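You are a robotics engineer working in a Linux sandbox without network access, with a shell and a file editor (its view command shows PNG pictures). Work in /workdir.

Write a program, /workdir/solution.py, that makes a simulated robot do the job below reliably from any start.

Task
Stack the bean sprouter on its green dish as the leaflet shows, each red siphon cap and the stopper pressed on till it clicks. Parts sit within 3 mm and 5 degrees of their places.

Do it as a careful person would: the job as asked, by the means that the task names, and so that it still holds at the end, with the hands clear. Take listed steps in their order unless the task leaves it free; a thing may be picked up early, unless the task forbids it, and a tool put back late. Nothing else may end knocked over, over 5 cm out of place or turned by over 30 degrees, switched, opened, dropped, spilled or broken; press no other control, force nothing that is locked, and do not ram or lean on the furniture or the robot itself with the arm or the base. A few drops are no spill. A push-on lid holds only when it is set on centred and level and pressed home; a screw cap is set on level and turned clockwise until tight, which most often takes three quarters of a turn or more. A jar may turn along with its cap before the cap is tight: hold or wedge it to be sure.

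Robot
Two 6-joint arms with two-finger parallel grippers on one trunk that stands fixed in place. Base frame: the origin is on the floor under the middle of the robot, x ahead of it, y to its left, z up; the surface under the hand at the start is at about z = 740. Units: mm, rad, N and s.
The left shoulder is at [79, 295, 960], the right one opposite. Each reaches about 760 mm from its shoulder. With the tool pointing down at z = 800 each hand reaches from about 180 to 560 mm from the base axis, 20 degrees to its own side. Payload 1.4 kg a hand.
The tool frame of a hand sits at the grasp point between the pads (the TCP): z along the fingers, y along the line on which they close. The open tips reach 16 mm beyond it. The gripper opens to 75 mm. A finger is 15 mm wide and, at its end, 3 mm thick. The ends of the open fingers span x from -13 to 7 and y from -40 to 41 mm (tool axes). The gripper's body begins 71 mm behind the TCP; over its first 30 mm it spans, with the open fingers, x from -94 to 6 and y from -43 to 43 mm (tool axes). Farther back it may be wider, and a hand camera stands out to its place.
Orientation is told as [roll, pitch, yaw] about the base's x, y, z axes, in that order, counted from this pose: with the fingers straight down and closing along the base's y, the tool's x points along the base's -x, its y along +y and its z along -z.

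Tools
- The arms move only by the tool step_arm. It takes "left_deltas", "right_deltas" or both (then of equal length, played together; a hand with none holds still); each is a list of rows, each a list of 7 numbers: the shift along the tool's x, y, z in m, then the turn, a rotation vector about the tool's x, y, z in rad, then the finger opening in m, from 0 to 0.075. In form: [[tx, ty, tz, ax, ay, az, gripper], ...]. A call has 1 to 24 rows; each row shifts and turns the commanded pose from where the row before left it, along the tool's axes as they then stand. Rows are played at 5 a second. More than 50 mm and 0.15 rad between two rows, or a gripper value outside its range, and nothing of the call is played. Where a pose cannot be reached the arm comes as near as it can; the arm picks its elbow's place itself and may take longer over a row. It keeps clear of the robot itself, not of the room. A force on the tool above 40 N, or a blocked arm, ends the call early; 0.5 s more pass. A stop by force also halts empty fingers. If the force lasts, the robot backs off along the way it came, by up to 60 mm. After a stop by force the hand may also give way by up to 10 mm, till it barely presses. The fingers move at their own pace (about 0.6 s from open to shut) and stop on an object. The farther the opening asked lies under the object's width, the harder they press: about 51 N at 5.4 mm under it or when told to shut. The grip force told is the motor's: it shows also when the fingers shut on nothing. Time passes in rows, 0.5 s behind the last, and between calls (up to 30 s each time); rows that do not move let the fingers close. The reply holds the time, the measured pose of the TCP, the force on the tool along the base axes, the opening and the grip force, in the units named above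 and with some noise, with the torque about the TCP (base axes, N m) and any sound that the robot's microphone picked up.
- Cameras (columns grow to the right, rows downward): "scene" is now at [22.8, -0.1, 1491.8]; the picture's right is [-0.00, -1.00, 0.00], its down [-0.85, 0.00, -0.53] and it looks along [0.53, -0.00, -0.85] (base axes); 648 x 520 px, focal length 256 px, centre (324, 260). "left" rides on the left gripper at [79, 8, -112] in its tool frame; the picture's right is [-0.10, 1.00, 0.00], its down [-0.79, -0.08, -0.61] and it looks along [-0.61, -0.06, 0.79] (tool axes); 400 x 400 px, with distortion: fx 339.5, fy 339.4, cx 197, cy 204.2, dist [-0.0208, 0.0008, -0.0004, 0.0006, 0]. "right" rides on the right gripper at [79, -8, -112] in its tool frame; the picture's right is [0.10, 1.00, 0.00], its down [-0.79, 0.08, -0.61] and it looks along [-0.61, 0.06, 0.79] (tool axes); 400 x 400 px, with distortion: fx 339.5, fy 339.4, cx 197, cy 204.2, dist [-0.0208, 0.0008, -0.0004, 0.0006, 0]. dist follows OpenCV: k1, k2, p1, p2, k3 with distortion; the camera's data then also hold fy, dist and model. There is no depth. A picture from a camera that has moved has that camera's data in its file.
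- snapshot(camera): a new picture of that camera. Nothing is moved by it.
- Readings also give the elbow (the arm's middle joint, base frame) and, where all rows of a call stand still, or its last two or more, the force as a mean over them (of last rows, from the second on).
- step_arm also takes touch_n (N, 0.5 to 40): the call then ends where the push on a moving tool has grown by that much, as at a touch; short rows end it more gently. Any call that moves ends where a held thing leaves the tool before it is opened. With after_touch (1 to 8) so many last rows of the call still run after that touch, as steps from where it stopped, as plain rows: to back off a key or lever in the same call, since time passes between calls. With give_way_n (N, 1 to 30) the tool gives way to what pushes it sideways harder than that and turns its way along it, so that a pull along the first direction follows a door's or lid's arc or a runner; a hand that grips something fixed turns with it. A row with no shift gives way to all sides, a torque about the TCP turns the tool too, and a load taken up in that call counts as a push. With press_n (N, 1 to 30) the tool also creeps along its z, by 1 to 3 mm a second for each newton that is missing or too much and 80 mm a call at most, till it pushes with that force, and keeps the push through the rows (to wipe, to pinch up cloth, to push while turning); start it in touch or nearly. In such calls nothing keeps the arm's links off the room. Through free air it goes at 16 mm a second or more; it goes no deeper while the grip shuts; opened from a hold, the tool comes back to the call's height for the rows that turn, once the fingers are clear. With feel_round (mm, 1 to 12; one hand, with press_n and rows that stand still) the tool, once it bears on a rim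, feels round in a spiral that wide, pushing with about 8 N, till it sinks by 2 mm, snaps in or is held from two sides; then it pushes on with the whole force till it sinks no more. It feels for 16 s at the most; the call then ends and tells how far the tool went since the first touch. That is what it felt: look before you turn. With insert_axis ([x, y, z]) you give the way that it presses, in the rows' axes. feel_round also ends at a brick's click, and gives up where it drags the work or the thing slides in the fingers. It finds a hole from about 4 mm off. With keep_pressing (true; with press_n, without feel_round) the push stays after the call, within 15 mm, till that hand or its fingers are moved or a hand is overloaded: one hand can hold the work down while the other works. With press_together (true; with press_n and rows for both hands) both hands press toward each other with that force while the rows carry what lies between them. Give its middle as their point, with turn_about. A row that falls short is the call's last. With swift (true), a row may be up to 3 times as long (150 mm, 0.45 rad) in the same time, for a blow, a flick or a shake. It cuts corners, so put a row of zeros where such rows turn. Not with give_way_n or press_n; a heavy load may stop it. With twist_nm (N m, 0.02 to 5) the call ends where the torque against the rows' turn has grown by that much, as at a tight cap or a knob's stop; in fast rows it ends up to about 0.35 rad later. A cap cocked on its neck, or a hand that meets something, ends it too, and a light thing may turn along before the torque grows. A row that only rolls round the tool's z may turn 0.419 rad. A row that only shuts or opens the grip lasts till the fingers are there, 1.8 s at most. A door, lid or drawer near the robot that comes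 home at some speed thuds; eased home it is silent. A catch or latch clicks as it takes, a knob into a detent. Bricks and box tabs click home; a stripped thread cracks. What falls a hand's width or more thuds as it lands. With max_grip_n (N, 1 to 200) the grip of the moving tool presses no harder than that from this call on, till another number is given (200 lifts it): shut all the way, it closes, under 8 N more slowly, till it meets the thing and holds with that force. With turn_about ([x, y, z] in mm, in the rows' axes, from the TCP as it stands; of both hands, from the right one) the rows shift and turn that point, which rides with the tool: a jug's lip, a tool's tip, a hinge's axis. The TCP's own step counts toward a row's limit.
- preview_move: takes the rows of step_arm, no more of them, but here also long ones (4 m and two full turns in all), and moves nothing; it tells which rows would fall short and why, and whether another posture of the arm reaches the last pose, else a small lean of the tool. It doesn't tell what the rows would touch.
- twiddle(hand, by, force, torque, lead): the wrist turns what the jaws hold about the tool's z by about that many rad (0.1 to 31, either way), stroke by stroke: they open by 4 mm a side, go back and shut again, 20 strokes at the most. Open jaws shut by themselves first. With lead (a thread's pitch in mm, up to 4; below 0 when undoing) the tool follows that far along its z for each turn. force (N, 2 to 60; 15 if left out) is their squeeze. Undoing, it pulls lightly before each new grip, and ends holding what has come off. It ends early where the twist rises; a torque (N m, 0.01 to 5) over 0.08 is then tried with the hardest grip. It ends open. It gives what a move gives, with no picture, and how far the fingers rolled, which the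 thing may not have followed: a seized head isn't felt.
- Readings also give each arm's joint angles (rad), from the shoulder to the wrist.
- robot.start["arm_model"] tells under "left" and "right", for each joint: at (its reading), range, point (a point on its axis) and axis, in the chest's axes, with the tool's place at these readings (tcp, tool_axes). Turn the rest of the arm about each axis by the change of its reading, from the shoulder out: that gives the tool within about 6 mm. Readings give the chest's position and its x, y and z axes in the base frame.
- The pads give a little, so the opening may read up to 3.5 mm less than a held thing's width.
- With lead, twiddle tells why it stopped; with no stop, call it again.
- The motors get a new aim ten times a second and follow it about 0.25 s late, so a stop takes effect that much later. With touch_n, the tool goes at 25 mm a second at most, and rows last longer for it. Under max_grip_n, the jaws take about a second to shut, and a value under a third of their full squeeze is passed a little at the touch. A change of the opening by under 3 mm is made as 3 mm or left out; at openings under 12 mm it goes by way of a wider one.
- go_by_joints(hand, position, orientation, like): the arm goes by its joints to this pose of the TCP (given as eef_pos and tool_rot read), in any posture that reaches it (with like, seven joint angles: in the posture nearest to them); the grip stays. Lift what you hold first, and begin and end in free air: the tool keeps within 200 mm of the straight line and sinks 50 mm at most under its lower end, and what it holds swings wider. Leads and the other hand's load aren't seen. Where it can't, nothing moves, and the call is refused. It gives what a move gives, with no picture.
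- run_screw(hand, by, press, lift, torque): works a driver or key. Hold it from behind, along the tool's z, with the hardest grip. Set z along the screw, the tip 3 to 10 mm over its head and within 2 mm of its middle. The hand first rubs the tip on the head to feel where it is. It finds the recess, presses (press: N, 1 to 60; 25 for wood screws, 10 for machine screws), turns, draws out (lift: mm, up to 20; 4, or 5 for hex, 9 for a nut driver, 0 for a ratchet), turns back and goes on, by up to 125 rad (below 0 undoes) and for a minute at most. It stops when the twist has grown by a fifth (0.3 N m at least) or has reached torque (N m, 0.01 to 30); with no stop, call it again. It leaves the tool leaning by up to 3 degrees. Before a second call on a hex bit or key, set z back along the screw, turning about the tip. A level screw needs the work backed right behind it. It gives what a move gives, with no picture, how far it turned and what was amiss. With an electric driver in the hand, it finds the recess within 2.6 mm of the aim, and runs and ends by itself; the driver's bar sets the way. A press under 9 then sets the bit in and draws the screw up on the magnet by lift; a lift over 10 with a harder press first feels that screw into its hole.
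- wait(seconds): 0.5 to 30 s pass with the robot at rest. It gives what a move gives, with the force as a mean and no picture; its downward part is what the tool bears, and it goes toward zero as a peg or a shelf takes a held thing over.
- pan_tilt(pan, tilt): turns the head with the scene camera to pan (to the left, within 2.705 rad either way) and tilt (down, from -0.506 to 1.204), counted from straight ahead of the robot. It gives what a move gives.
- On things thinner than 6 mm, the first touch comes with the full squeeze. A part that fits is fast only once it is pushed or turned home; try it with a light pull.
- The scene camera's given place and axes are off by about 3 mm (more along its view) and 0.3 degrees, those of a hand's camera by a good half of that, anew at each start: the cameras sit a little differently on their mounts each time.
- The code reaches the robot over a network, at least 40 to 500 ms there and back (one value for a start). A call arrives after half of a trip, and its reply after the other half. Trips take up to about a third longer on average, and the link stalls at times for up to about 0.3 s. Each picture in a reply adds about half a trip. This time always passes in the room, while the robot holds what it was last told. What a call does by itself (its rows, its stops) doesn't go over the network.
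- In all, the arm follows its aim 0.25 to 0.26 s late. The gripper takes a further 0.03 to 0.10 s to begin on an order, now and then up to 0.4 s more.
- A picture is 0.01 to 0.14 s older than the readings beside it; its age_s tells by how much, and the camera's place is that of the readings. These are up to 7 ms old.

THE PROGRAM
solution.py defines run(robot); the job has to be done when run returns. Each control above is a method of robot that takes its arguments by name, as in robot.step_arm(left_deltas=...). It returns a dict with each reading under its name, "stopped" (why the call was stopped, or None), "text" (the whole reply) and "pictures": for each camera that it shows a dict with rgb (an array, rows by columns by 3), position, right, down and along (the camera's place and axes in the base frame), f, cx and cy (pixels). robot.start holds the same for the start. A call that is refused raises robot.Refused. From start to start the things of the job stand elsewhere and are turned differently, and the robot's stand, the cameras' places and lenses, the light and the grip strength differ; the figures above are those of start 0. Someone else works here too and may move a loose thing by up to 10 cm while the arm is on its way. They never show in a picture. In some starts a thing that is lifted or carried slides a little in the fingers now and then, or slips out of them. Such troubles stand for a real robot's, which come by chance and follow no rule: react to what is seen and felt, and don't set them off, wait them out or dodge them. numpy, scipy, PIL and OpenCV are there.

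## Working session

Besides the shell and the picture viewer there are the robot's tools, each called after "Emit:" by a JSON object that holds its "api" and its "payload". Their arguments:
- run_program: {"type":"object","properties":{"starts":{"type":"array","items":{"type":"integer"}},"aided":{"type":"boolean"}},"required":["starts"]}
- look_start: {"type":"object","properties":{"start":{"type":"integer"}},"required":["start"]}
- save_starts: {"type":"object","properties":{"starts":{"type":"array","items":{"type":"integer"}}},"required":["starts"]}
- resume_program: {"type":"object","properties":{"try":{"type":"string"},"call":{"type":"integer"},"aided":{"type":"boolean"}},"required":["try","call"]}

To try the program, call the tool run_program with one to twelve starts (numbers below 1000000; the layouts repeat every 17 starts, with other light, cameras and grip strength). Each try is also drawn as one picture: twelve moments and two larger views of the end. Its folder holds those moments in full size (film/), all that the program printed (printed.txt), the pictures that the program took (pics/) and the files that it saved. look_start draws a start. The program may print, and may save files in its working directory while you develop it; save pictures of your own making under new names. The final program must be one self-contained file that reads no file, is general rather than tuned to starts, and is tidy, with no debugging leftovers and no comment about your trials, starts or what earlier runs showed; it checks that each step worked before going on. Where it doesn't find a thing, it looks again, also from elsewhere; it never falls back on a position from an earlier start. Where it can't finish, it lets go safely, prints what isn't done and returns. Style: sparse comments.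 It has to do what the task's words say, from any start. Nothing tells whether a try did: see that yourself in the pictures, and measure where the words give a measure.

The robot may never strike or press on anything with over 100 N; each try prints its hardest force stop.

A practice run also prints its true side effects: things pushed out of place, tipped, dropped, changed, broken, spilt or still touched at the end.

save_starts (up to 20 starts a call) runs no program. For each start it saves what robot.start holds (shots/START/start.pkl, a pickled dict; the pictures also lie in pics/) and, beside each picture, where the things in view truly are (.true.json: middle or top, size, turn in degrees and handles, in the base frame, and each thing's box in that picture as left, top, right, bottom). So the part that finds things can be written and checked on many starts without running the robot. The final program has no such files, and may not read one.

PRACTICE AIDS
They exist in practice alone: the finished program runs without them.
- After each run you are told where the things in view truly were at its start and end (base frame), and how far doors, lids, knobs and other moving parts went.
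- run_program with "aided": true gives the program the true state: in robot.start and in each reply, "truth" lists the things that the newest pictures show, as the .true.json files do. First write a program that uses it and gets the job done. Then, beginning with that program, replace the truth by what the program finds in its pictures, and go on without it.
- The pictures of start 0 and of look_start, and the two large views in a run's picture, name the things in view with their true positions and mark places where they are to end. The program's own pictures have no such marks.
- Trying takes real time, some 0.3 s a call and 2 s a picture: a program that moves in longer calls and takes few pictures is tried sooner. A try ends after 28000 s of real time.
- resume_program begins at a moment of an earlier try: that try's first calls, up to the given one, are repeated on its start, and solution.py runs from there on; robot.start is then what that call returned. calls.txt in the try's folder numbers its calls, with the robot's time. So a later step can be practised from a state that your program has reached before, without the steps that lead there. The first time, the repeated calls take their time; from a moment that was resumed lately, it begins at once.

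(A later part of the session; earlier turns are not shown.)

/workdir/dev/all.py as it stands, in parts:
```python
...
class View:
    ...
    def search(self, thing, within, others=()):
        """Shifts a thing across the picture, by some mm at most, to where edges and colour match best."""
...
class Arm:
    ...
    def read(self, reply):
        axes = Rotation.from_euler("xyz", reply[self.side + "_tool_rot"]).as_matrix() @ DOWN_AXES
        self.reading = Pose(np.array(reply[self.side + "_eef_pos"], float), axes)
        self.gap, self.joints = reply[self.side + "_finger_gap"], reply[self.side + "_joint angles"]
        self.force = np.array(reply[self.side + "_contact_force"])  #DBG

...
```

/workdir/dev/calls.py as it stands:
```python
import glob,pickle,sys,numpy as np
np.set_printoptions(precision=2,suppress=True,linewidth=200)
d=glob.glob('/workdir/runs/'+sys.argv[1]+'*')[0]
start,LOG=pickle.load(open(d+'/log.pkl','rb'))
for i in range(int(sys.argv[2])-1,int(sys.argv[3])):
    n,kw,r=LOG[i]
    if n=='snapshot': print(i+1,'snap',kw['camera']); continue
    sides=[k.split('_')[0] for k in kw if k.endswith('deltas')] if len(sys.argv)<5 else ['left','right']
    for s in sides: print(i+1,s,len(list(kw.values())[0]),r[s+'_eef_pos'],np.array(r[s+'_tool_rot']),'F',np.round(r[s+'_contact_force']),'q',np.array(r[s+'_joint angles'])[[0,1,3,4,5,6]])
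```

```bash
cd /workdir && sed -n 331,800p src/d_job.py; cat dev/build.sh
```

```text
            hover = grasp.on(seen).shifted(turn(UP * grasp.yaw) @ [-back, 0, rise])
            if clearance(arm.body(hover, arm.opening), columns) < 15 or arm.slack(hover) < 0:
                hover = grasp.on(seen).shifted(UP * rise)
            arm.travel(hover, columns)
            seen = arm.look().examine(seen, within)
            dbg("  seen", seen, dbg_truth(thing.foot))  #DBG
            if seen is None:
                self.misses.append(thing)
                raise Unseen(f"the {shape.name} is not where it was")
            if angle_between(seen.axis, thing.axis) > (0.5 if shape.small else 0.15):
                thing.foot, thing.axis = seen.foot + (thing.middle - seen.middle) * FLAT, seen.axis
                raise Trouble(f"the {shape.name} does not stand as expected")
        if arm.close_in(grasp.on(seen)):
            arm.set_grip(0)
        dbg("  at grasp", arm.pose.pos - grasp.on(seen).pos, "gap", arm.gap, "lag", arm.pose.pos - arm.aim.pos)  #DBG
        if abs(arm.gap - GRIP_WIDTH[shape]) > 3.5:
            arm.release()
            raise Trouble(f"the grip on the {shape.name} failed")
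        self.bad_grasps.pop()
        arm.held, self.origin = seen.carried(arm.pose.inverse()), arm.pose
        (self.stack if shape is DISH else self.loose).remove(thing)
        arm.nudge(UP * (45 if shape is DISH else 25), step=8)
        arm.check_held(8)

    def put_down(self, arm, pose):
        rise = 50 if arm.held.shape is DISH else 25
        dbg("PUT", arm.held.carried(pose))  #DBG
        arm.travel(pose.shifted(UP * rise), self.columns())
        arm.nudge((pose.pos - arm.pose.pos) * FLAT)
        arm.lower(rise)
        dbg("  down at", arm.pose.pos - pose.pos, "lag", arm.pose.pos - arm.aim.pos)  #DBG
        if arm.pose.pos[2] - pose.pos[2] > 14 and pose is not self.origin:
            self.clutter.append(column(arm.load))
            raise Trouble(f"something lies under the {arm.held.shape.name}")
        thing = Thing(arm.held.shape, arm.load.middle * FLAT + UP * TABLE)
        (self.stack if thing.shape is DISH else self.loose).append(thing)
        arm.release()

    def move(self, thing, places, tries=1):
        """Stands a thing on the best of the first few places that a hand can bring it to, if there is one."""
        columns = self.obstacles(thing)
        plans = ((self.best_grasp(thing, place, columns), place) for place in itertools.islice(places, 20))
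        plans = list(itertools.islice((plan for plan in plans if plan[0]), tries))
        if plans:
            grasp, place = min(plans, key=lambda plan: plan[0].cost)
            self.pick(thing, grasp)
            self.put_down(grasp.arm, placing(grasp.arm, grasp.arm.held, place, grasp.spin))
        return bool(plans)

    def move_aside(self, thing, site):
        return self.move(thing, self.spare_places(thing, site), 8 if thing.toppled else 1)

    def free_hands(self):
        """Stands whatever a hand still holds on the table, or else puts it back where it came from."""
        for arm in self.arms:
            if arm.held:
                arm.follow([arm.pose.shifted(UP * 25)], 8, pause=1)
                self.park(self.other(arm))
                places = self.spare_places(arm.held.carried(self.origin), self.stack[0].foot) if self.stack else []
                poses = (placing(arm, arm.held, place) for place in places)
                good = (pose for pose in poses if strain(arm, pose, arm.gap + JAW_ROOM, self.columns(), 40) < 8)
                self.put_down(arm, next(good, self.origin))

    def prepare(self):
        """Makes one move toward a dish that both hands can work on; tells whether one was needed."""
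        site, way = self.choose_site()
        if any(self.move_aside(thing, site) for thing in way):
            return True
        crowded = any(apart(thing.foot, site) < DISH.radius + 25 for thing in way)
        if apart(site, self.stack[0].foot) < 1 or crowded or self.dish_moves >= 3:
            return False
        self.dish_moves += 1
        return self.move(self.stack[0], [site])

    def sight_stack(self, arm, pose):
        top, arm.opening = self.stack[-1], 75
        arm.travel(pose, self.columns())
        seen = arm.look().locate(top, 35, 0.05 if arm.registered else 0.1)
        dbg("  sees", arm.side, seen, np.degrees(arm.lean), arm.bias)  #DBG
        if seen is None or seen.tilt > 0.2 or abs(seen.foot[2] - top.foot[2]) > 25:
            raise Unseen(f"the {top.shape.name} is not where it was")
        return seen

    def register(self, arm):
        top, arm.bias = self.stack[-1], np.zeros(3)
        arm.register(self.sight_stack(arm, viewpoint(arm, top.middle, 215, leaning(arm.heading(top.foot), 0.4))), top)
        arm.registered = True
        self.park(arm)

    def post(self, watcher):
        """Brings a hand to where its camera sees the whole stack, square to the other hand's view."""
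        top = self.stack[-1]
        axes = leaning(self.other(watcher).heading(top.foot) - watcher.sign * np.pi / 2, 0.49)
        seen = self.sight_stack(watcher, viewpoint(watcher, 0.6 * top.middle + 0.4 * self.stack[0].middle, 355, axes))
        level = turn_between(seen.axis, UP)
        self.frame = Pose(top.foot - level @ seen.foot, level)

    def watch(self, arm):
        """The posted hand's picture of what an arm is doing, with that arm left out."""
        view = self.other(arm).look()
        view.eye, view.axes = self.frame.carry(view.eye), self.frame.axes @ view.axes
        for part in (*fingers(arm.gap), PALM, CAMERA):
            view.free &= ~view.cover(arm.pose.carry(part), 2)
        return view

    def measure(self, arm, within):
        """Where the held part is over the stack, which is where both hands' lines of sight cross."""
        shape, top = arm.held.shape, self.stack[-1]
        if shape.small:
            under = arm.check_held(6, [top]).locate(top, within, 0.03, [arm.load])
            if not under:
                raise Unseen(f"the {top.shape.name} is not where it was")
            arm.register(under, top)
            near = replace(arm.load, doubt=unit(arm.load.foot - arm.pose.carry(arm.mount.pos)))
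            far = self.watch(arm).fit(near, 0.005, [top], slide=3, reach=4)
            dbg("     views", near.foot - top.foot, far.foot - top.foot, far.match, "|", dbg_rel(top, shape))  #DBG
            return crossing(near, far) if far.match > 0.5 else near
        view = self.watch(arm)
        far = view.locate(arm.load, within, 0.05, [top])
        if not far or view.fit(top, 0.005, [far], slide=1, reach=3).match < 0.3:
            raise Unseen(f"the {shape.name} and its seat are not both in sight")
        arm.register(arm.load, far)
        if shape is LID:
            return far
        view = arm.check_held(6).without([arm.load], 0.5)
        under = view.fit(view.search(top, 7), 0.003, slide=2, reach=5)
        near = replace(under, foot=arm.load.foot + top.foot - under.foot)
        dbg("     views", near.foot - top.foot, far.foot - top.foot, near.match, near.doubt, "|", dbg_rel(top, shape))  #DBG
        return crossing(far, near) if near.match > 0.28 else far

    def stand_aside(self, arm, hover):
        """Takes the held part out of the other hand's way, and out of its view."""
        if (arm.pose.pos - self.stack[0].foot)[1] * arm.sign < 200:
            aside = turn(UP * 0.35 * arm.sign)
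            arm.travel(Pose(arm.shoulder + aside @ (hover.pos - arm.shoulder), aside @ hover.axes), self.columns())

    def insert(self, arm, seat):
        """Steers the held part over its seat by sight and lowers it; tells whether it went in."""
        depth = FIT_DEPTH[seat.shape]
        for k in range(12):
            part = self.measure(arm, 8 if k else 20)
            off = part.foot - seat.foot
            dbg("     off", off, part, "lag", arm.pose.pos - arm.aim.pos, "|", dbg_truth(self.stack[-1].foot))  #DBG
            if k and apart(part.foot, seat.foot) < 0.8 + 0.07 * k and off[2] < depth + 10:
                break
            swing = turn_between(part.axis, UP) if k == 0 or part.tilt > 0.03 else np.eye(3)
            lever = arm.pose.pos - part.foot
            shift = (UP * (depth + 4) - off) * [0.7, 0.7, 0.45]
            arm.nudge(shift + swing @ lever - lever, turn_of(swing))
        start = arm.pose.pos
        arm.lower(off[2])
        off = off + arm.pose.pos - start
        dbg("     lowered", off, "lag", arm.pose.pos - arm.aim.pos)  #DBG
        return norm(off * FLAT) < 6 and off[2] < 5

    def mount(self, arm):
        """Fits the held part on the stack and checks that it sits."""
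        shape, watcher = arm.held.shape, self.other(arm)
        for beyond in (0, 0, 2.5, -2.5):
            seat = seat_on(self.stack[-1], shape)
            hover = placing(arm, arm.held, seat.at(FIT_DEPTH[shape] + 24))
            try:
                self.stand_aside(arm, hover)
                self.post(watcher)
                arm.travel(hover, self.columns())
                arm.check_held(12)
                if self.insert(arm, seat.shifted(watcher.outward(seat.foot) * beyond)):
                    break
                dbg("RETRY insert")  #DBG
                arm.follow([arm.pose.shifted(UP * 25)], 8, pause=1)
            except Unseen:
                dbg("RETRY unseen")  #DBG
                self.stand_aside(arm, hover)
                self.park(watcher)
                self.find_stack(self.overview())
        else:
            raise Trouble(f"the {shape.name} does not go in")
        if shape.small:
            arm.press()
            if self.todo.pop(0) is CAP:
                self.stack[-1].shape = CAPPED_TRAY
            arm.release()
            return
        self.loose.append(seat)
        arm.release()
        view = self.watch(arm)
        part = view.locate(seat, 8, 0.05, self.stack[-1:])
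        dbg("  after", part and (part.foot - seat.foot, norm(np.cross(part.foot - seat.foot, unit(seat.foot - view.eye)))), part, dbg_truth(self.stack[-1].foot))  #DBG
        if not part or part.tilt > 0.035 or norm(np.cross(part.foot - seat.foot, unit(seat.foot - view.eye))) > 2.8:
            raise Trouble(f"the {shape.name} does not sit flat")
        self.stack.append(self.loose.pop())
        self.todo.pop(0)

    def advance(self):
        """Looks at the table and makes the next move."""
        self.survey()
        if not all(arm.registered for arm in self.arms):
            for arm in self.arms:
                self.register(arm)
            return
        site, shape = self.stack[0].foot, self.todo[0]
        odd = [t for t in self.loose if astray(t) and (t.toppled or t.shape is not shape)]
        if any(self.move_aside(thing, site) for thing in odd) or len(self.stack) == 1 and self.prepare():
            return
        seat, parts = seat_on(self.stack[-1], shape).foot, [t for t in self.loose if t.shape is shape]
        plans = [(t, self.best_grasp(t, seat, self.obstacles(t))) for t in parts]
        plans = sorted((plan for plan in plans if plan[1]), key=lambda plan: (not astray(plan[0]), plan[1].cost))
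        if plans:
            self.pick(*plans[0])
            self.mount(plans[0][1].arm)
            return
        for part, thing in itertools.product(parts, self.loose):
            columns = [c for c in self.obstacles(part) if c != column(thing)]
            if (thing is part or self.best_grasp(part, seat, columns)) and self.move_aside(thing, site):
                return
        raise Trouble(f"no {shape.name} is in sight and in reach")

    def shear(self):
        """How far the trays and the lid are off the lowest tray, taken across each hand's line of sight."""
        acrosses, offsets = [], []
        for arm in self.arms:
            self.post(arm)
            view = self.watch(self.other(arm))
            feet = np.array([view.fit(thing, 0.0001, [t for t in self.stack if t is not thing], reach=6).foot
                             for thing in self.stack[1:]])
            acrosses.append(unit(np.cross(UP, feet[0] - view.eye)))
            offsets.append((feet - feet[0]) @ acrosses[-1])
        dbg("SHEAR", *(np.linalg.pinv(acrosses) @ offsets).T[:0:-1, :2], dbg_truth(self.stack[0].foot))  #DBG
        return (np.linalg.pinv(acrosses) @ offsets).T

    def straighten(self):
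        """The play between the trays adds up, so the lid is drawn back over the middle by its stopper."""
        for beyond, allowed in ((1.0, 1.3), (0.0, 1.8), (0.0, 1.8), (0.0, 2.0)):
            shear = self.shear()
            if norm(shear).max() < allowed:
                return
            lid, stopper = self.stack[-1], seat_on(self.stack[-1], STOPPER)
            goal = lid.foot - shear[-1] - beyond * unit(shear.sum(0))
            grasp = self.best_grasp(stopper, stopper.foot, [])
            arm = grasp.arm
            self.post(self.other(arm))
            arm.opening = GRIP_WIDTH[STOPPER] + JAW_ROOM
            arm.travel(grasp.on(stopper).shifted(UP * 40), [*self.columns(), column(stopper)])
            seen = arm.look().locate(lid, 20, 0.03, [stopper])
            if not seen:
                raise Unseen("the lid is not where it was")
            arm.register(seen, lid)
            if not arm.close_in(grasp.on(stopper)):
                raise Trouble("the grip on the stopper failed")
            arm.set_grip(0)
            arm.follow([arm.pose.shifted(-UP * 2)], 3, pause=1)
            for k in range(8):
                view = self.watch(arm)
                off = view.at_height(view.fit(lid, 0.002, reach=6).foot, lid.foot[2]) - goal
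                dbg("     shear", off, "lag", arm.pose.pos - arm.aim.pos, dbg_truth(self.stack[0].foot))  #DBG
                if not 0.6 + 0.05 * k < norm(off) < 9:
                    break
                arm.nudge(-0.5 * off - 0.4 * unit(off))
            arm.set_grip(arm.gap + JAW_ROOM)
            arm.nudge(UP * 45, step=10)

    def build(self):
        setbacks = 0
        while self.todo:
            left = len(self.todo)
            try:
                self.free_hands()
                self.advance()
                reason = "the parts could not be arranged"
            except Trouble as trouble:
                reason = str(trouble)
                dbg("TROUBLE", trouble)  #DBG
            setbacks = 0 if len(self.todo) < left else setbacks + 1
            if setbacks > 15:
                raise Trouble(reason)
        self.clutter.append(column(seat_on(self.stack[-1], STOPPER)))
        self.straighten()

    def withdraw(self):
        with suppress(Trouble):
            self.free_hands()
        for arm in self.arms:
            with suppress(Trouble):
                if arm.opening == 0:
                    arm.release()
                self.park(arm)


def run(robot):
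    job = Job(robot)
    try:
        job.build()
    except (Trouble, robot.Refused) as trouble:
        print("Not done:", ", ".join(shape.name for shape in job.todo) or "centring the lid", "-", trouble)
    job.withdraw()
#!/bin/bash
cd /workdir
if [ "$1" = final ]; then cat src/*.py | grep -v '#DBG' > solution.py; elif [ "$1" = drop ]; then cat src/*.py dev/dbg.py dev/drop.py dev/rec.py > solution.py; else cat src/*.py dev/dbg.py dev/rec.py > solution.py; fi
python3 -m py_compile solution.py && wc -l solution.py
mkdir -p dev/hist; cp solution.py dev/hist/$(date +%H%M%S)_$1.py
```

```bash
cd /workdir && ls; ls runs 2>/dev/null | tail -20; cat dev/ed.py dev/n.sh dev/dbg.py dev/rec.py dev/verdict.py
```

```text
__pycache__
dev
m0.png
m1.png
pics
runs
shots
solution.py
src
start0
t1.py
025_start96
025_start97
025_start98
025_start99
026_start100
026_start101
026_start102
026_start96
026_start98
027_start103
027_start104
027_start105
027_start106
027_start107
027_start108
028_start103
028_start104
028_start106
028_start109
028_start110
A,B,C,D=['/workdir/src/'+x for x in('a_geo.py','b_vis.py','c_arm.py','d_job.py')]
def sub(f,a,b):
    s=open(f).read(); assert s.count(a)==1,(f,a,s.count(a)); open(f,'w').write(s.replace(a,b))
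def cut(f,a,b,new):
    s=open(f).read(); i=s.index(a); j=s.index(b,i); open(f,'w').write(s[:i]+new+s[j:])
#!/bin/bash
# n.sh RUNPREFIX first last [grep pattern] [width]
f=$(ls -d /workdir/runs/$1* | head -1)/notes.txt
awk -v a=$2 -v b=$3 '{n=$1; gsub(/[\[\]]/,"",n); if (n+0>0) c=n+0; if (c>=a && c<=b) print}' $f | grep -E "${4:-.}" | sed -e 's/siphon //g' -e 's/  */ /g' -e 's/\.0\b//g' -e 's/\[ /[/g' -e 's/\. / /g' -e 's/\.\]/]/g' -e 's/ \]/]/g' -e 's/ tilt\[0 0\]//g' | cut -c1-${5:-220}


import pickle as _pk, time as _time
np.set_printoptions(suppress=True, precision=1, linewidth=220)
_LOG = []
_NOTES = []
_VIEWS = []
_TRUTH = [[]]
def dbg(*a):
    _NOTES.append('[%d] ' % len(_LOG) + ' '.join(('%.2f' % x) if isinstance(x, (float, np.floating)) else ('%s %s tilt%s m%.2f' % (x.shape.name, x.foot, np.degrees(x.axis[:2]), x.match)) if isinstance(x, Thing) else str(x) for x in a))
def dbg_fit(view, thing, px, hits):
    if globals().get('_KEEP'):
        if not hasattr(view, 'marks'):
            view.marks = []; _VIEWS.append((len(_LOG), view.rgb, view.marks, view.free))
        view.marks.append((px[view.shows(px)], hits[view.shows(px)], thing))
def dbg_truth(p, r=30):
    ts = sorted([t for t in _TRUTH[0] if np.hypot(t['centre'][0] - p[0], t['centre'][1] - p[1]) < r and t['foot_top_z'][0] > p[2] - 5], key=lambda t: t['foot_top_z'][0])
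    return ' ; '.join('%s %d %d %d t%d' % (t['name'].split()[-1], *t['centre'][:2], t['foot_top_z'][0], t['tilt']) for t in (ts if len(ts) < 3 else [ts[0], ts[-1]]))
def dbg_draw(v, sc=1.0):
    n, rgb, marks, free = v
    im = rgb[..., ::-1].copy(); im[~free] = im[~free] * np.array([.8, .8, 1.]) + [0, 0, 0]
    im[(cv2.morphologyEx(free.astype(np.uint8), cv2.MORPH_GRADIENT, np.ones((2, 2))) > 0)] = (255, 0, 255)
    im = cv2.resize(im, None, fx=sc, fy=sc, interpolation=cv2.INTER_CUBIC)
    for px, hits, t in marks:
        for u, h in zip(px, hits): cv2.circle(im, tuple(np.int32(np.round((u + .5) * sc - .5))), 1 if sc > 1.4 else 0, (255, 0, 0) if h else (0, 255, 255), -1)
    cv2.putText(im, str(n), (4, 14), 0, .5, (0, 255, 255)); return im
def mont(a, cols, fn='/workdir/m0.png'):
    a = list(a); h = max(i.shape[0] for i in a); w = max(i.shape[1] for i in a)
    a = [cv2.copyMakeBorder(i, 0, h - i.shape[0], 0, w - i.shape[1], 0) for i in a]
    while len(a) % cols: a.append(a[0] * 0)
    cv2.imwrite(fn, np.vstack([np.hstack(a[i:i + cols]) for i in range(0, len(a), cols)]))
def dbg_rel(top, shape):
    ts = [t for t in _TRUTH[0] if np.hypot(t['centre'][0] - top.foot[0], t['centre'][1] - top.foot[1]) < 30]
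    a = [t for t in ts if t['name'].endswith(top.shape.name) and abs(t['foot_top_z'][0] - top.foot[2]) < 5]
    b = sorted([t for t in ts if t['name'].endswith(shape.name) and t['foot_top_z'][0] > top.foot[2] + 5], key=lambda t: t['foot_top_z'][0])
    return np.array(b[-1]['centre']) - a[0]['centre'] + UP * (top.shape.height - shape.height) / 2 if a and b else None


class _Rec:
    def __init__(s, robot):
        s._r = robot; s.start = robot.start; s.Refused = robot.Refused
    def __getattr__(s, name):
        def call(**kw):
            try: r = getattr(s._r, name)(**kw)
            except s.Refused as e:
                _LOG.append((name, kw, 'REFUSED %s' % e)); dbg('REFUSED', e); raise
            _LOG.append((name, kw, r))
            if name == 'snapshot' and r.get('truth'): _TRUTH[0] = r['truth']
            if name == 'snapshot' and kw['camera'] == 'scene' and r.get('truth'):
                odd = ['%s %s z%s t%d' % (t['name'].split()[-1], t['centre'], t['foot_top_z'][0], t['tilt']) for t in r['truth'] if t['name'].startswith(('sprout', 'siphon')) and t['tilt'] > 4]
                if odd: dbg('   ODD', *odd)
            if name != 'snapshot':
                extra = [l for l in r['text'].split('\n') if not l.startswith(('left_', 'right_', 'chest', 'head', 'clock')) and 'joints allow' not in l and 'stops so far' not in l]
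                if extra: dbg('   !!', extra, 't=%s' % r.get('clock'))
            return r
        return call
_run = run
def run(robot):
    import traceback
    try: _run(_Rec(robot))
    except Exception: dbg(traceback.format_exc()); raise
    finally:
        if not globals().get('_KEEP'):
            _pk.dump((robot.start, _LOG), open('log.pkl', 'wb')); open('notes.txt', 'w').write('\n'.join(_NOTES) + '\n')
            print('; '.join(n.replace('TROUBLE ', '')[:60] for n in _NOTES if 'TROUBLE' in n or 'RETRY' in n or 'LOOK AROUND' in n)[:400])
"""verdict.py RUNPREFIX: end state from the last truth in each log"""
import glob,pickle,sys,numpy as np
for d in sorted(glob.glob('/workdir/runs/'+sys.argv[1]+'*')):
    N=open(d+'/notes.txt').read()
    print(d[14:], 'snaps',N.count('heard: snap'),'thuds',N.count('thud'),'left',N.count('left the tool'),'stops',N.count('stopped in'),'trouble',N.count('TROUBLE'),'retry',N.count('RETRY'),[l.split('SHEAR')[1].split(']')[0]+']' for l in N.split('\n') if 'SHEAR' in l])
```

View /workdir/m0.png

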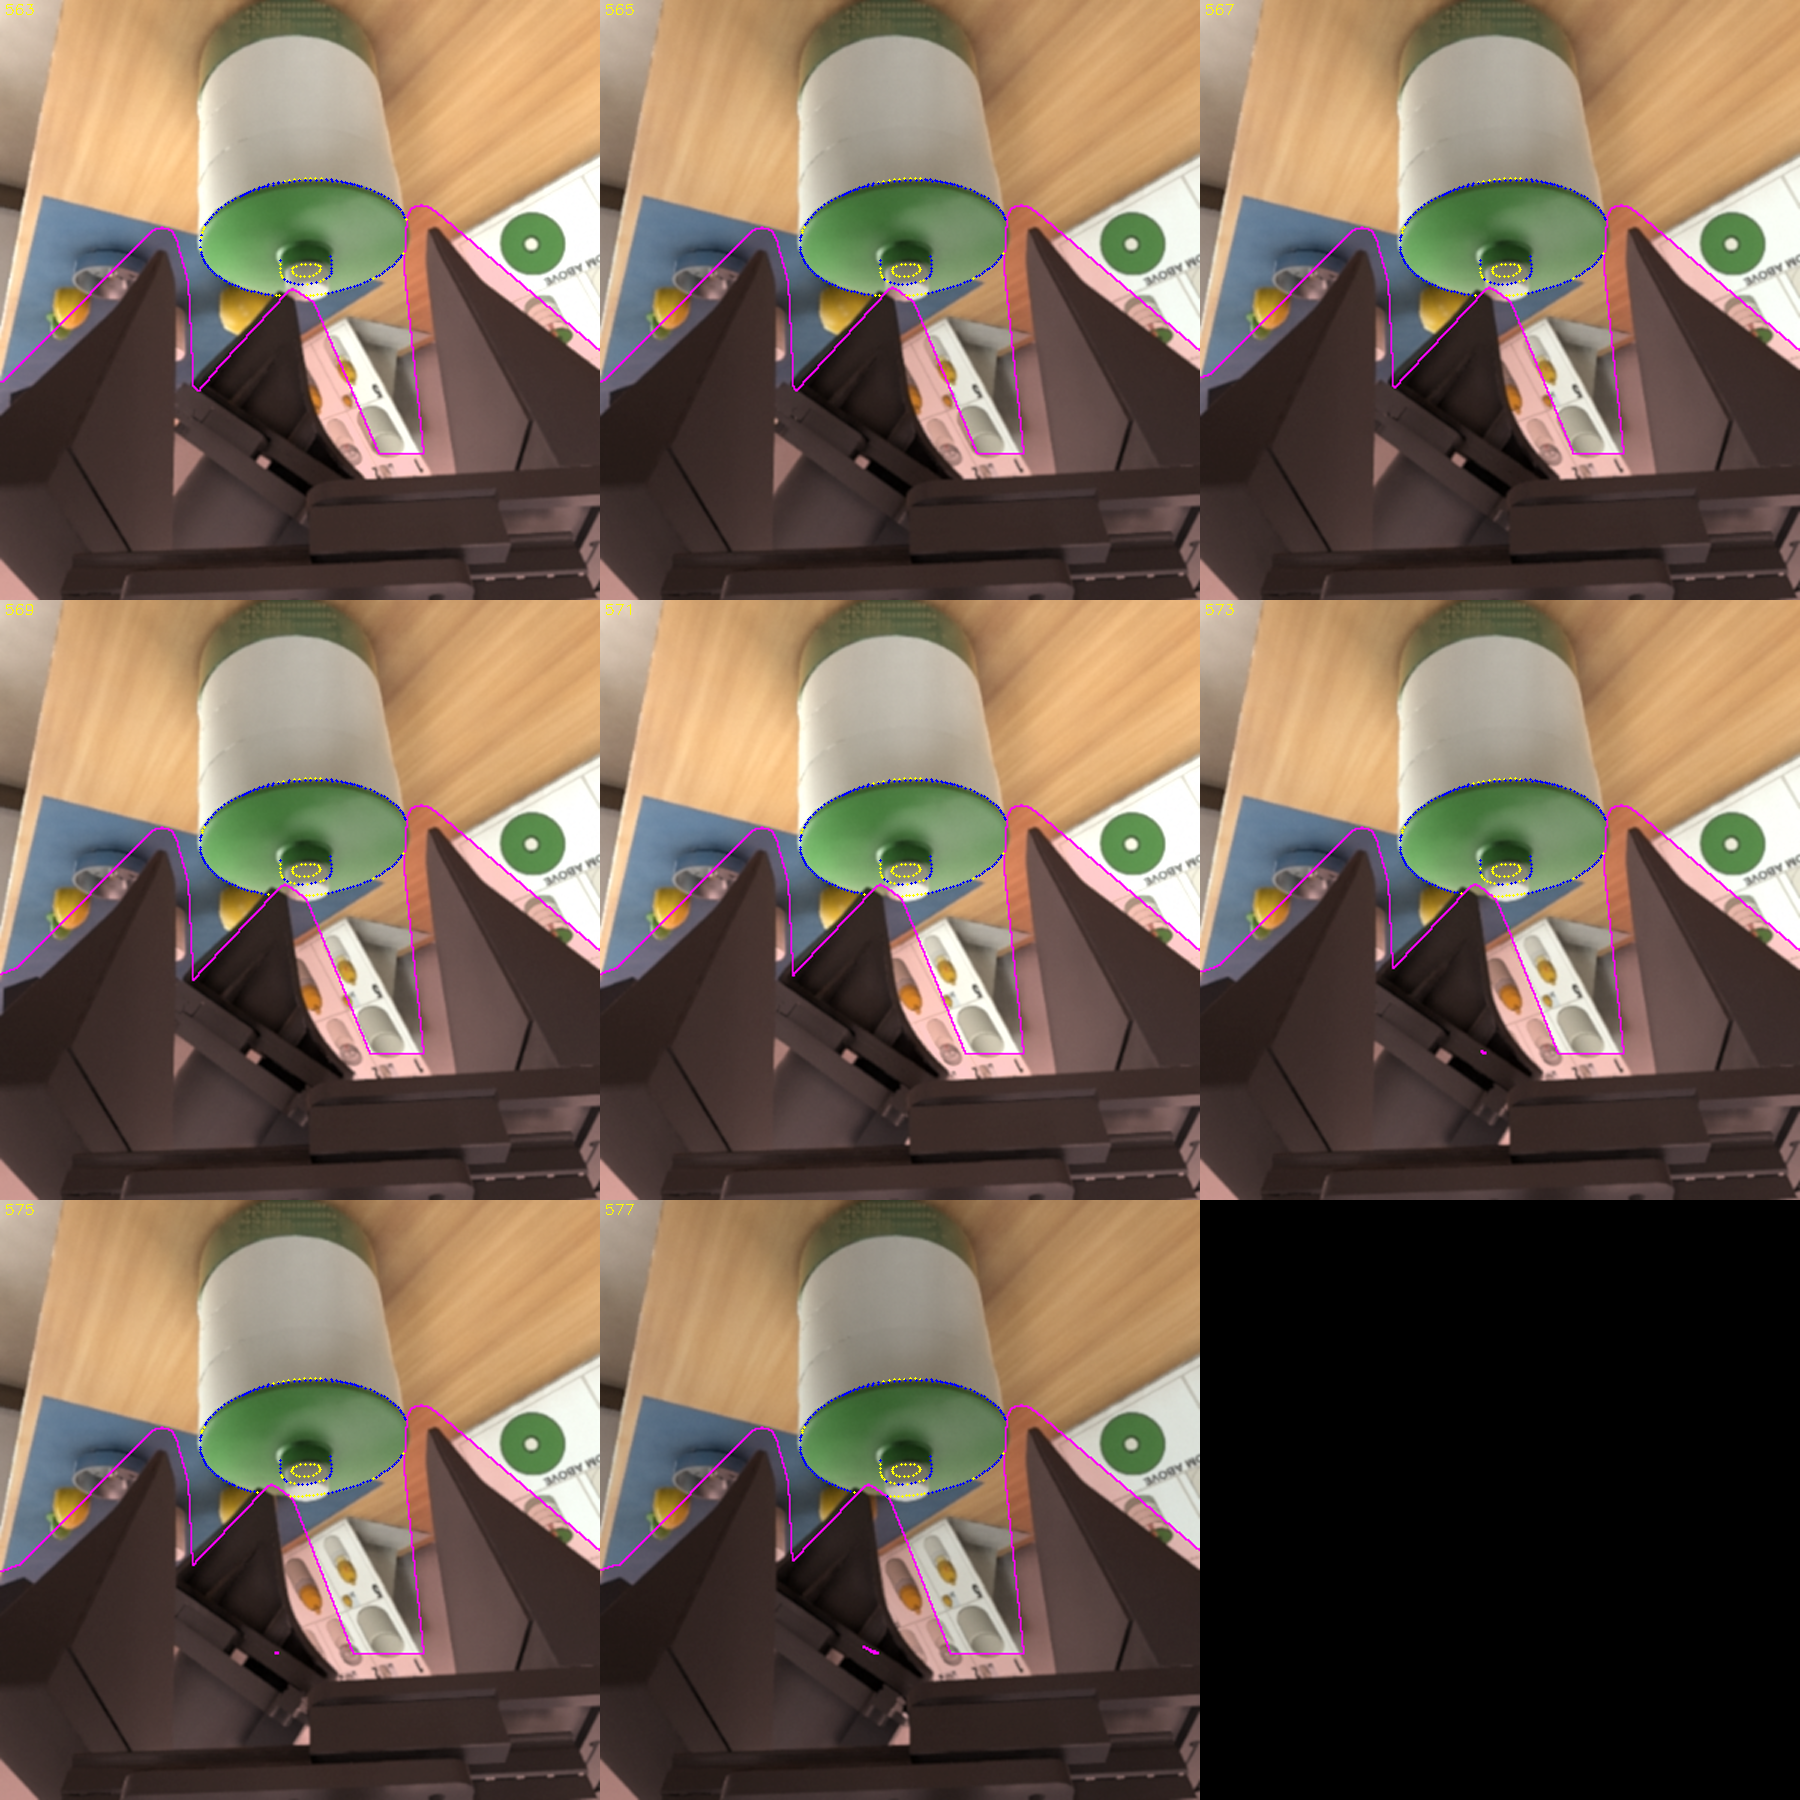

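```bash
cd /workdir && dev/n.sh 028_start106 500 700 . 170 | tail -70; python3 dev/calls.py 028_start106 553 570 | cut -c1-200
```

```text
[500] shear [-2.5 1.4 0] lag [-1.9 -0.2 1.8] dish 487 -1 740 t0 ; stopper 485 2 900 t0
[502] shear [-1.4 1.4 0] lag [-2.7 0.6 1.7] dish 487 -1 740 t0 ; stopper 486 2 900 t0
[504] shear [-0.8 1 0] lag [-2.7 1 1.5] dish 487 -1 740 t0 ; stopper 487 2 900 t0
[506] shear [-0.4 0.8 0] lag [-2.9 1.5 1.5] dish 487 -1 740 t0 ; stopper 487 2 900 t0
[508] shear [-0.4 0.7 0] lag [-3.2 2.2 1.6] dish 487 -1 740 t0 ; stopper 487 2 900 t0
[512] sees left lid [490.4 -0.8 881.5] tilt[-0.1 0.1] m0.76 [-0.5 1.1 -0] [-0.3 1.6 -2.5]
[515] sees right lid [492.6 4.6 881.8] tilt[1 0.5] m0.75 [-2 -1.6 0] [8 7.5 7.9]
[516] SHEAR [1.2 1.8] [0.1 1.4] [-0.6 0.5] dish 487 -1 740 t0 ; stopper 487 2 900 t0
[518] sees left lid [490.2 -0.8 881.5] tilt[-0.1 0.1] m0.77 [-0.5 1.1 -0] [-0.3 1.6 -2.5]
[529] shear [-0 2.8 0] lag [0.1 0 1.9] dish 487 -1 740 t0 ; stopper 486 3 900 t0
[531] shear [-0.1 2.8 0] lag [0.5 0.5 2] dish 487 -1 740 t0 ; stopper 485 3 900 t0
[533] shear [-0.4 2.6 0] lag [0.7 1.8 1.7] dish 487 -1 740 t0 ; stopper 485 3 900 t0
[535] shear [-1 2.4 0] lag [0.1 2.6 1.5] dish 487 -1 740 t0 ; stopper 485 3 900 t0
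[537] shear [-0.9 2 0] lag [-0.1 3.5 1.5] dish 487 -1 740 t0 ; stopper 485 2 900 t0
[539] shear [-0.7 1.3 0] lag [-0.5 4 1.9] dish 487 -1 740 t0 ; stopper 485 2 900 t0
[541] shear [-0.7 1.2 0] lag [-1.2 5 1.5] dish 487 -1 740 t0 ; stopper 485 1 900 t0
[543] shear [-0.2 0.6 0] lag [-1 4.8 1.4] dish 487 -1 740 t0 ; stopper 486 0 900 t0
[547] sees left lid [488.6 -1.5 881.7] tilt[0.3 0.6] m0.81 [-0.5 1.1 -0] [-0.3 1.6 -2.5]
[550] sees right lid [488 -0 884.1] tilt[0.2 -0.2] m0.79 [-1.8 -2.8 0] [2.9 2.8 6.6]
[551] SHEAR [-1.5 -0] [-1.4 1.2] [-0.6 0.7] dish 487 -1 740 t0 ; stopper 486 0 900 t0
[553] sees left lid [488.5 -1.5 881.8] tilt[0.3 0.6] m0.81 [-0.5 1.1 -0] [-0.3 1.6 -2.5]
[563] shear [3.2 2.2 0] lag [-1.3 -2.1 1.2] dish 488 -1 740 t0 ; stopper 490 3 900 t0
[565] shear [3.2 2.1 0] lag [0.3 -0.8 1.1] dish 488 -1 740 t0 ; stopper 490 3 900 t0
[567] shear [3.1 2.2 0] lag [1.1 -0.3 0.1] dish 488 -1 740 t0 ; stopper 490 3 900 t0
[569] shear [3.2 2 0] lag [0.3 -0.7 -2] dish 488 -1 740 t0 ; stopper 490 3 900 t0
[571] shear [3.2 2 0] lag [0.1 -0.8 -2.1] dish 488 -1 740 t0 ; stopper 490 3 900 t0
[573] shear [3.3 2 0] lag [-0.6 -1.5 -2.4] dish 488 -1 740 t0 ; stopper 490 3 900 t0
[575] shear [3.2 2 0] lag [-0.6 -1.4 -2.2] dish 488 -1 740 t0 ; stopper 490 3 900 t0
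[577] shear [3.2 1.9 0] lag [-0.2 -1.4 -2.6] dish 488 -1 740 t0 ; stopper 490 3 900 t0
[582] sees left lid [493.5 -0.2 881.2] tilt[0.1 0.3] m0.73 [-0.5 1.1 -0] [-0.3 1.6 -2.5]
[585] sees right lid [494.5 5.2 881] tilt[1.2 0.2] m0.76 [-2 -1.6 0] [7.1 6.3 7.4]
[586] SHEAR [1.8 3.2] [1 2] [0.1 0.8] dish 488 -1 740 t0 ; stopper 490 3 900 t0
[588] sees left lid [493.4 -0 881.3] tilt[0.1 0.3] m0.74 [-0.5 1.1 -0] [-0.3 1.6 -2.5]
[598] shear [0.2 3.6 0] lag [0.2 -0.5 2] dish 488 -1 740 t0 ; stopper 489 4 900 t0
[600] shear [0 3.8 0] lag [0.5 0.9 1.5] dish 488 -1 740 t0 ; stopper 488 4 900 t0
[602] shear [-0 3.1 0] lag [0.1 2.8 2.3] dish 488 -1 740 t0 ; stopper 488 4 900 t0
[604] shear [-0.5 2.2 0] lag [0 3.3 1.9] dish 488 -1 740 t0 ; stopper 488 3 900 t0
[606] shear [-1.1 1.4 0] lag [-0.6 3.1 1.3] dish 488 -1 740 t0 ; stopper 487 1 900 t0
[608] shear [-1.1 1.4 0] lag [-1.3 3.9 1.2] dish 488 -1 740 t0 ; stopper 487 1 900 t0
[610] shear [-0.8 0.9 0] lag [-1.5 4.4 1.6] dish 488 -1 740 t0 ; stopper 488 1 900 t0
[612] shear [-0.5 0.7 0] lag [-2.1 4.7 1.5] dish 488 -1 740 t0 ; stopper 488 0 900 t0
553 snap left
554 right 13 [477.6, -9.2, 968.9] [ 0.04 -0.56  0.59] F [-2. -2. -0.] q [0.59 0.59 1.16 0.84 1.52 0.  ]
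555 snap right
556 right 2 [475.1, -11.5, 960.3] [ 0.04 -0.57  0.58] F [4. 2. 2.] q [0.59 0.56 1.23 0.78 1.53 0.01]
557 right 2 [475.4, -11.1, 961.3] [ 0.04 -0.57  0.58] F [ 1.  0. -1.] q [0.59 0.56 1.23 0.78 1.53 0.01]
558 right 5 [475.8, -10.2, 935.1] [ 0.04 -0.58  0.58] F [3. 0. 1.] q [0.59 0.56 1.34 0.66 1.53 0.01]
559 right 2 [475.7, -10.3, 931.7] [ 0.05 -0.58  0.58] F [5. 3. 1.] q [0.59 0.56 1.36 0.64 1.53 0.01]
560 right 2 [475.9, -10.8, 928.3] [ 0.05 -0.58  0.58] F [0. 1. 0.] q [0.59 0.56 1.37 0.63 1.53 0.01]
561 right 3 [477.0, -12.7, 932.7] [ 0.04 -0.59  0.58] F [-0. -1.  3.] q [0.59 0.55 1.37 0.62 1.54 0.01]
562 right 3 [475.7, -14.8, 931.9] [ 0.03 -0.59  0.58] F [2. 1. 1.] q [0.59 0.55 1.38 0.63 1.54 0.01]
563 snap left
564 right 2 [475.4, -14.8, 931.8] [ 0.03 -0.59  0.58] F [2. 0. 2.] q [0.59 0.54 1.4  0.61 1.54 0.01]
565 snap left
566 right 2 [474.2, -15.6, 930.8] [ 0.03 -0.6   0.58] F [3. 1. 0.] q [0.59 0.53 1.41 0.6  1.54 0.01]
567 snap left
568 right 2 [471.6, -17.3, 928.7] [ 0.03 -0.59  0.58] F [ 2.  1. -0.] q [0.59 0.53 1.43 0.6  1.54 0.01]
569 snap left
570 right 2 [469.4, -18.6, 928.6] [ 0.03 -0.59  0.58] F [3. 2. 1.] q [0.59 0.52 1.44 0.6  1.54 0.01]
```

```bash
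cd /workdir && grep -H "^GRIP_HEIGHT" dev/hist/* dev/src_v*/* | awk -F: '{k=$2$3$4$5$6$7; if (k!=p) print; p=k}' | cut -c1-160; grep -h -B3 "press " runs/024_start8[5-9]/notes.txt | grep -E "press|lowered" | head -40; grep -h -A3 "PICK stopper" runs/02[04]*/notes.txt | grep -E "PICK|at grasp" | cut -c1-150 | head -50
```

```text
dev/hist/020820_.py:GRIP_HEIGHT = {DISH: 30, TRAY: 34, LID: 32, CAP: 23.5, STOPPER: 29.5}
dev/hist/035006_.py:GRIP_HEIGHT = {DISH: 32, TRAY: 36, LID: 34.5, CAP: 26.5, STOPPER: 34}
dev/src_v1/d_job.py:GRIP_HEIGHT = {DISH: 30, TRAY: 34, LID: 32, CAP: 23.5, STOPPER: 29.5}
dev/src_v2/d_job.py:GRIP_HEIGHT = {DISH: 32, TRAY: 36, LID: 34.5, CAP: 26.5, STOPPER: 34}
[139]      lowered [-1.4  1.   1. ] lag [ 0.8 -2.1  6.7]
[140]      press 20 [ 6.8 -6.  -0.1] [-1.3 -1.  -0.5] True
[222]      lowered [-1.4  0.7  0.7] lag [ 1.2 -0.5  6.8]
[223]      press 20 [ 4.2 -3.2 -0.8] [-0.5 -0.2 -0.9] True
[300]      lowered [-1.3  0.6  0.6] lag [ 1.6 -0.5  8.8]
[301]      press 20 [-1.1  1.4 -0.5] [ 0.4  0.6 -1. ] True
[375]      lowered [-2.   0.7  1. ] lag [ 2.5 -0.2  9.4]
[376]      press 20 [ 0.5 -0.8  0.4] [1.1 1.8 0.5] False
[377]      press 25 [ 4.2 -3.7 -0.3] [ 0.6  2.3 -0.4] True
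[126]      lowered [-0.4 -0.3  0.9] lag [ 1.4  2.4 11.4]
[127]      press 20 [-2.5 -3.   0.3] [-0.2 -0.3 -1.4] True
[209]      lowered [ 0.4  1.4 -0.5] lag [ 5.3 -2.7  9.7]
[210]      press 20 [-2.9  1.3  0.7] [ 0.5  1.3 -0.7] True
[283]      lowered [ 1.5  0.2 -0.1] lag [ 4.1  2.3 11.8]
[284]      press 20 [-2.  -0.5  0. ] [ 0.7 -2.1 -0.9] True
[368]      lowered [0.2 0.2 0.6] lag [0.1 1.3 8.8]
[369]      press 20 [5.3 2.9 2.5] [-1.8  1.1  3.1] False
[370]      press 25 [-7.3 -6.2 -2.5] [-1.  -0.6 -1. ] True
[123]      lowered [ 0.2 -0.1  0.6] lag [ 1.9 -1.6  8.1]
[124]      press 20 [-1.9  1.2 -2. ] [-1.3 -1.2 -0.6] True
[199]      lowered [ 0.  -0.7  0.5] lag [ 2.7 -1.8  6.7]
[200]      press 20 [-0.3  1.   0.1] [-0.1  0.1 -0.8] True
[284]      lowered [-0.  -0.2  0.1] lag [ 3.3 -3.9 11.9]
[285]      press 20 [-5.   3.2 -0.5] [-0.4  0.5 -0.7] True
[362]      lowered [-1.9 -1.5  0.7] lag [1.  0.4 8.9]
[363]      press 20 [4.1 2.  1.5] [-0.4  0.3  0.3] False
[364]      press 25 [6.2 4.5 4.9] [ 0.1  0.  -1.2] True
[129]      lowered [-0.9  0.4  0.6] lag [ 2.6 -2.4  8.8]
[130]      press 20 [ 3.5 -3.1  1.7] [ 0.4  0.9 -0.5] True
[207]      lowered [-1.1  0.5  0.1] lag [ 2.9 -2.   8.9]
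[208]      press 20 [-2.7  2.9  2. ] [-0.2  0.1 -0.9] True
[294]      lowered [-1.2  2.  -0.1] lag [ 3.4 -0.7  8.4]
[295]      press 20 [-1.5  0.3 -1.7] [-1.  -0.6 -0.5] True
[370]      lowered [-0.2  0.1  0.4] lag [3.7 1.6 7. ]
[371]      press 20 [4.6 3.8 2.4] [-0.3  0.3  0.3] False
[372]      press 25 [-8.3 -6.8 -1.3] [-0.1 -0.6 -1.8] True
[179]      lowered [-1.2  0.1  0.6] lag [ 2.4 -1.2  7.9]
[180]      press 20 [-5.   5.   0.9] [ 0.3  0.8 -1. ] True
[257]      lowered [-0.7  0.3  0.6] lag [ 3.  -2.5  6.7]
[258]      press 20 [ 7.4 -4.8  2. ] [-0.3 -0.4 -0.6] True
[319] PICK stopper [408. 146. 740.] tilt[0. 0.] m0.98 left [40. 20.  0.] 1.57
[327]   at grasp [ 0.   0.9 -0.2] lag [1.6 3.2 1.8]
[56] PICK stopper [464. -58. 740.] tilt[0. 0.] m0.99 left [ 0. 20.  0.] 1.23
[63]   at grasp [-0.3 -0.2 -0.1] lag [ 0.7 -1.   3.1]
[381] PICK stopper [554. 152. 740.] tilt[0. 0.] m0.97 left [ 0. 25.  0.] 1.09
[390]   at grasp [ 0.2  0.  -0.3] lag [-2.1  1.4  1.4]
[317] PICK stopper [364. -18. 740.] tilt[0. 0.] m0.99 right [-20.  40.   0.] 3.75
[324]   at grasp [-0.  -0.2  1.1] lag [-0.1  0.3  3.5]
[305] PICK stopper [284. -68. 740.] tilt[0. 0.] m0.99 left [ 0. 15.  0.] 0.43
[312]   at grasp [0.8 0.  0.2] lag [ 2.1 -1.8  4.2]
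[314] PICK stopper [380.  18. 740.] tilt[0. 0.] m0.99 right [-30.  40.   0.] 3.94
[323]   at grasp [-0.  -0.2  0.1] lag [2.6 1.3 4.4]
[494] PICK stopper [ 538. -228.  740.] tilt[0. 0.] m0.97 right [ 0. 30.  0.] 1.69
[500]   at grasp [-0.4  0.5  0.1] lag [0.7 1.4 2.5]
[2] PICK stopper [470.  38. 740.] tilt[0. 0.] m0.99 left [ 0. 10.  0.] 0.58
[10] PICK stopper [470. -48. 740.] tilt[0. 0.] m0.99 right [ 0. 15.  0.] 0.48
[17]   at grasp [-0.2 -0.5  0.3] lag [ 0.5 -1.1  2.7]
[323] PICK stopper [ 512. -190.  740.] tilt[0. 0.] m0.99 right [ 0. 25.  0.] 1.02
[331]   at grasp [-0.6 -0.   0.2] lag [-1.1  2.4  5.2]
[4] PICK stopper [598. -12. 740.] tilt[0. 0.] m0.97 right [ 0. 35.  0.] 4.60
[11]   at grasp [ 0.5 -0.   0.4] lag [0.8 0.2 3.8]
[329] PICK stopper [420. 140. 740.] tilt[0. 0.] m0.98 left [-50.  30.   0.] 2.62
[336]   at grasp [0.1 0.1 0.9] lag [1.3 0.1 3.2]
[3] PICK stopper [410. -58. 740.] tilt[0. 0.] m0.99 right [ 0. 15.  0.] 0.43
[10]   at grasp [-0.2 -0.3 -0.8] lag [1.1 0.1 1.3]
[362] PICK stopper [ 440. -162.  740.] tilt[0. 0.] m1.00 right [ 0. 15.  0.] 0.41
[369]   at grasp [ 0.  -0.3  1. ] lag [ 0.2 -0.2  2.9]
[24] PICK stopper [438. -68. 740.] tilt[0. 0.] m0.99 right [-40.  15.   0.] 1.01
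[31]   at grasp [0.  0.4 0.5] lag [0.2 1.5 2.7]
[352] PICK stopper [ 480. -230.  740.] tilt[0. 0.] m0.99 right [ 0. 15.  0.] 0.43
[361]   at grasp [-1.4  0.  -1.8] lag [ 0.7 -0.7 -3.8]
[348] PICK stopper [510. 146. 740.] tilt[0. 0.] m0.97 left [ 0. 25.  0.] 1.07
[356]   at grasp [ 0.2 -0.  -0.1] lag [ 2.4 -0.7  4.4]
[372] PICK stopper [458.  90. 740.] tilt[0. 0.] m0.99 left [-60.  40.   0.] 4.78
[382]   at grasp [-0.8 -0.2 -1.6] lag [ 0.2 -0.2 -3.6]
[345] PICK stopper [462.  88. 740.] tilt[0. 0.] m0.98 left [-70.  35.   0.] 4.03
[355]   at grasp [-0.3  0.5 -1.2] gap 24.40 lag [0.4 2.2 3.1]
[14] PICK stopper [390. -52. 740.] tilt[0. 0.] m0.99 right [ 0. 15.  0.] 0.42
[25]   at grasp [-0.2  0.4 -0.6] gap 24.10 lag [0.2 2.1 4.2]
[326] PICK stopper [ 450. -138.  740.] tilt[0. 0.] m0.99 right [-10.  20.   0.] 3.73
[336]   at grasp [-0.7 -0.1 -1.6] gap 23.80 lag [1.2 0.3 3.9]
[330] PICK stopper [306. 100. 740.] tilt[0. 0.] m0.99 right [ 0. 20.  0.] 0.70
[343]   at grasp [ 0.5 -0.5 -0.5] gap 24.30 lag [-1.3  0.7  0.8]
[340] PICK stopper [ 496. -178.  740.] tilt[0. 0.] m0.98 right [ 0. 25.  0.] 1.37
[350]   at grasp [ 0.7 -0.2 -1.7] gap 24.00 lag [ 4.  -0.4  0.5]
[65] PICK stopper [474.  14. 740.] tilt[0. 0.] m0.98 left [ 0. 15.  0.] 0.51
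[75]   at grasp [ 0.5 -0.3 -0. ] gap 24.10 lag [1.5 0.  4.1]
[389] PICK stopper [504. 180. 740.] tilt[0. 0.] m0.97 left [ 0. 20.  0.] 0.72
[399]   at grasp [-0.4 -0.7 -1.9] gap 23.90 lag [ 1.2 -3.2  1. ]
[335] PICK stopper [386. 192. 740.] tilt[0. 0.] m0.99 left [-30.  35.   0.] 2.73
```

```bash
cd /workdir && cat dev/t29.py; ls runs | head -150 | tr '\n' ' '
```

```text
import glob,pickle,numpy as np,re,collections
np.set_printoptions(precision=2,suppress=True,linewidth=200)
S=[];E=[];F=[]
for d in sorted(glob.glob('/workdir/runs/01[89]*')+glob.glob('/workdir/runs/02[014-9]*')):
    start,LOG=pickle.load(open(d+'/log.pkl','rb')); N=open(d+'/notes.txt').read()
    ms=list(re.finditer(r'\[(\d+)\] SHEAR \[([^\]]*)\]',N))
    for k,m in enumerate(ms):
        T=sorted([t for t in LOG[int(m[1])-1][2]['truth'] if t['name'] in('sprouter dish','sprouting tray','sprouter lid')],key=lambda t:t['centre'][2])
        if len(T)<5: continue
        c=np.array([t['centre'][:2] for t in T]); 
        if k==0: S.append(np.diff(c,axis=0))
        E.append(np.array(m[2].split(),float)-(c[-1]-c[0]))
        if k==len(ms)-1: F.append(c[1:]-c[0])
S,E,F=map(np.array,(S,E,F)); pickle.dump((S,E,F),open('play.pkl','wb'))
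print(len(S),'mean step',S.mean(0).ravel(),'rms',np.sqrt((S**2).sum(2).mean(0)-1/3))
for k in range(4): print(collections.Counter(tuple(sorted(abs(s).astype(int))) for s in S[:,k]))
print('shear err mean',E.mean(0),'sd',np.sqrt(E.var(0)-1/6))
print('final mean',F.mean(0).ravel(),'rms',np.sqrt((F**2).sum(2).mean(0)-1/3)); print(np.sort(np.linalg.norm(F,axis=2),0)[-8:].T)
002_start15 003_start15 004_start13 004_start9 005_start8 006_start8 007_start8 008_start17 008_start18 008_start19 008_start20 008_start21 008_start22 008_start23 008_start24 008_start25 008_start26 008_start27 008_start28 009_start29 009_start30 009_start31 009_start32 009_start33 010_start23 011_start23 012_start23 013_start34 013_start35 013_start36 013_start37 013_start38 013_start39 013_start41 013_start42 014_start23 015_start23 016_start43 016_start44 016_start45 016_start46 016_start47 016_start48 016_start49 016_start50 016_start51 016_start55 017_start23 018_start52 018_start53 018_start54 019_start52 019_start56 020_start57 020_start58 020_start59 020_start60 020_start61 020_start62 020_start63 020_start64 020_start65 020_start66 020_start67 020_start68 021_start69 021_start70 021_start71 021_start73 022_start71 023_start70 023_start74 023_start81 024_start85 024_start86 024_start87 024_start88 024_start89 024_start90 024_start91 024_start92 024_start93 025_start94 025_start95 025_start96 025_start97 025_start98 025_start99 026_start100 026_start101 026_start102 026_start96 026_start98 027_start103 027_start104 027_start105 027_start106 027_start107 027_start108 028_start103 028_start104 028_start106 028_start109 028_start110 
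```

```bash
cd /workdir && cat > dev/t34.py <<'E'
import glob,re,numpy as np
np.set_printoptions(precision=1,suppress=True,linewidth=200)
for name in ('stopper','siphon cap','lid'):
  R=[]
  for d in sorted(glob.glob('/workdir/runs/01[89]*')+glob.glob('/workdir/runs/02[04]*')):
    L=open(d+'/notes.txt').read().split('\n'); cur=[]
    for l in L:
        m=re.search(r'held %s \[([^\]]*)\] tilt\[([^\]]*)\] m([\d.]+)'%name,l)
        if 'PICK' in l: cur=[]
        if m and float(m[3])>.6:
            f=np.array(m[1].split(),float); a=np.radians(np.array(m[2].split(),float)); a=np.r_[a,-np.sqrt(1-a@a)]
            c=np.array([[-7.9,0,14.9],[6.6,0,16.9]])-f; h=c@a; u=np.cross([0,1,0],a); x=c@u
            cur.append([h.min(), h[0]+(h[1]-h[0])*(0-x[0])/(x[1]-x[0]), -x[0], -x[1], np.degrees(np.arcsin(a[0]))])
        if 'lowered' in l and cur: R.append(cur[0]+cur[-1]); cur=[]
  R=np.array(R); print(name,len(R)); print(np.percentile(R,[0,10,50,90,100],axis=0))
E
python3 dev/t34.py
```

```text
stopper 26
[[ 12.5  14.3 -10.8  -0.9 -41.   12.4  14.2 -10.2  -0.  -41.5]
 [ 14.1  15.4  -9.8   0.9 -39.9  13.7  15.6  -9.9   1.5 -40.4]
 [ 15.1  17.6  -8.5   3.9 -25.9  14.9  17.1  -8.1   3.2 -26.3]
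 [ 16.1  19.1  -6.7   6.1 -17.4  16.3  18.7  -6.7   5.8 -17.5]
 [ 16.6  19.4  -5.    8.6 -14.7  16.6  19.7  -5.4   8.  -14.6]]
siphon cap 80
[[  3.6   5.  -13.7  -1.9 -45.1   5.2   5.6 -13.3  -1.5 -44.7]
 [  6.5   8.4  -9.8   1.  -35.5   6.5   8.4  -9.7   1.4 -35.8]
 [  7.7  10.1  -8.1   4.7 -20.3   7.9  10.6  -7.9   4.9 -20.4]
 [  9.1  12.   -6.    7.1 -16.3   9.3  12.4  -5.8   7.3 -16.5]
 [  9.7  13.3  -1.3  11.6 -15.4  10.   13.2  -1.3  11.6 -15.6]]
lid 26
[[ 13.   14.8 -12.    0.8 -29.9  13.1  14.8 -12.1   0.7 -29.8]
 [ 13.5  15.9 -10.1   2.7 -29.8  13.8  15.9 -10.1   2.8 -29.6]
 [ 15.5  17.5  -8.6   4.1 -20.1  15.6  17.6  -8.6   4.  -20. ]
 [ 16.5  18.7  -7.7   5.6 -15.1  16.9  19.1  -7.7   5.7 -15. ]
 [ 17.1  19.3  -7.2   6.3 -14.8  24.1  26.6  -7.1   6.4 -14.7]]
```

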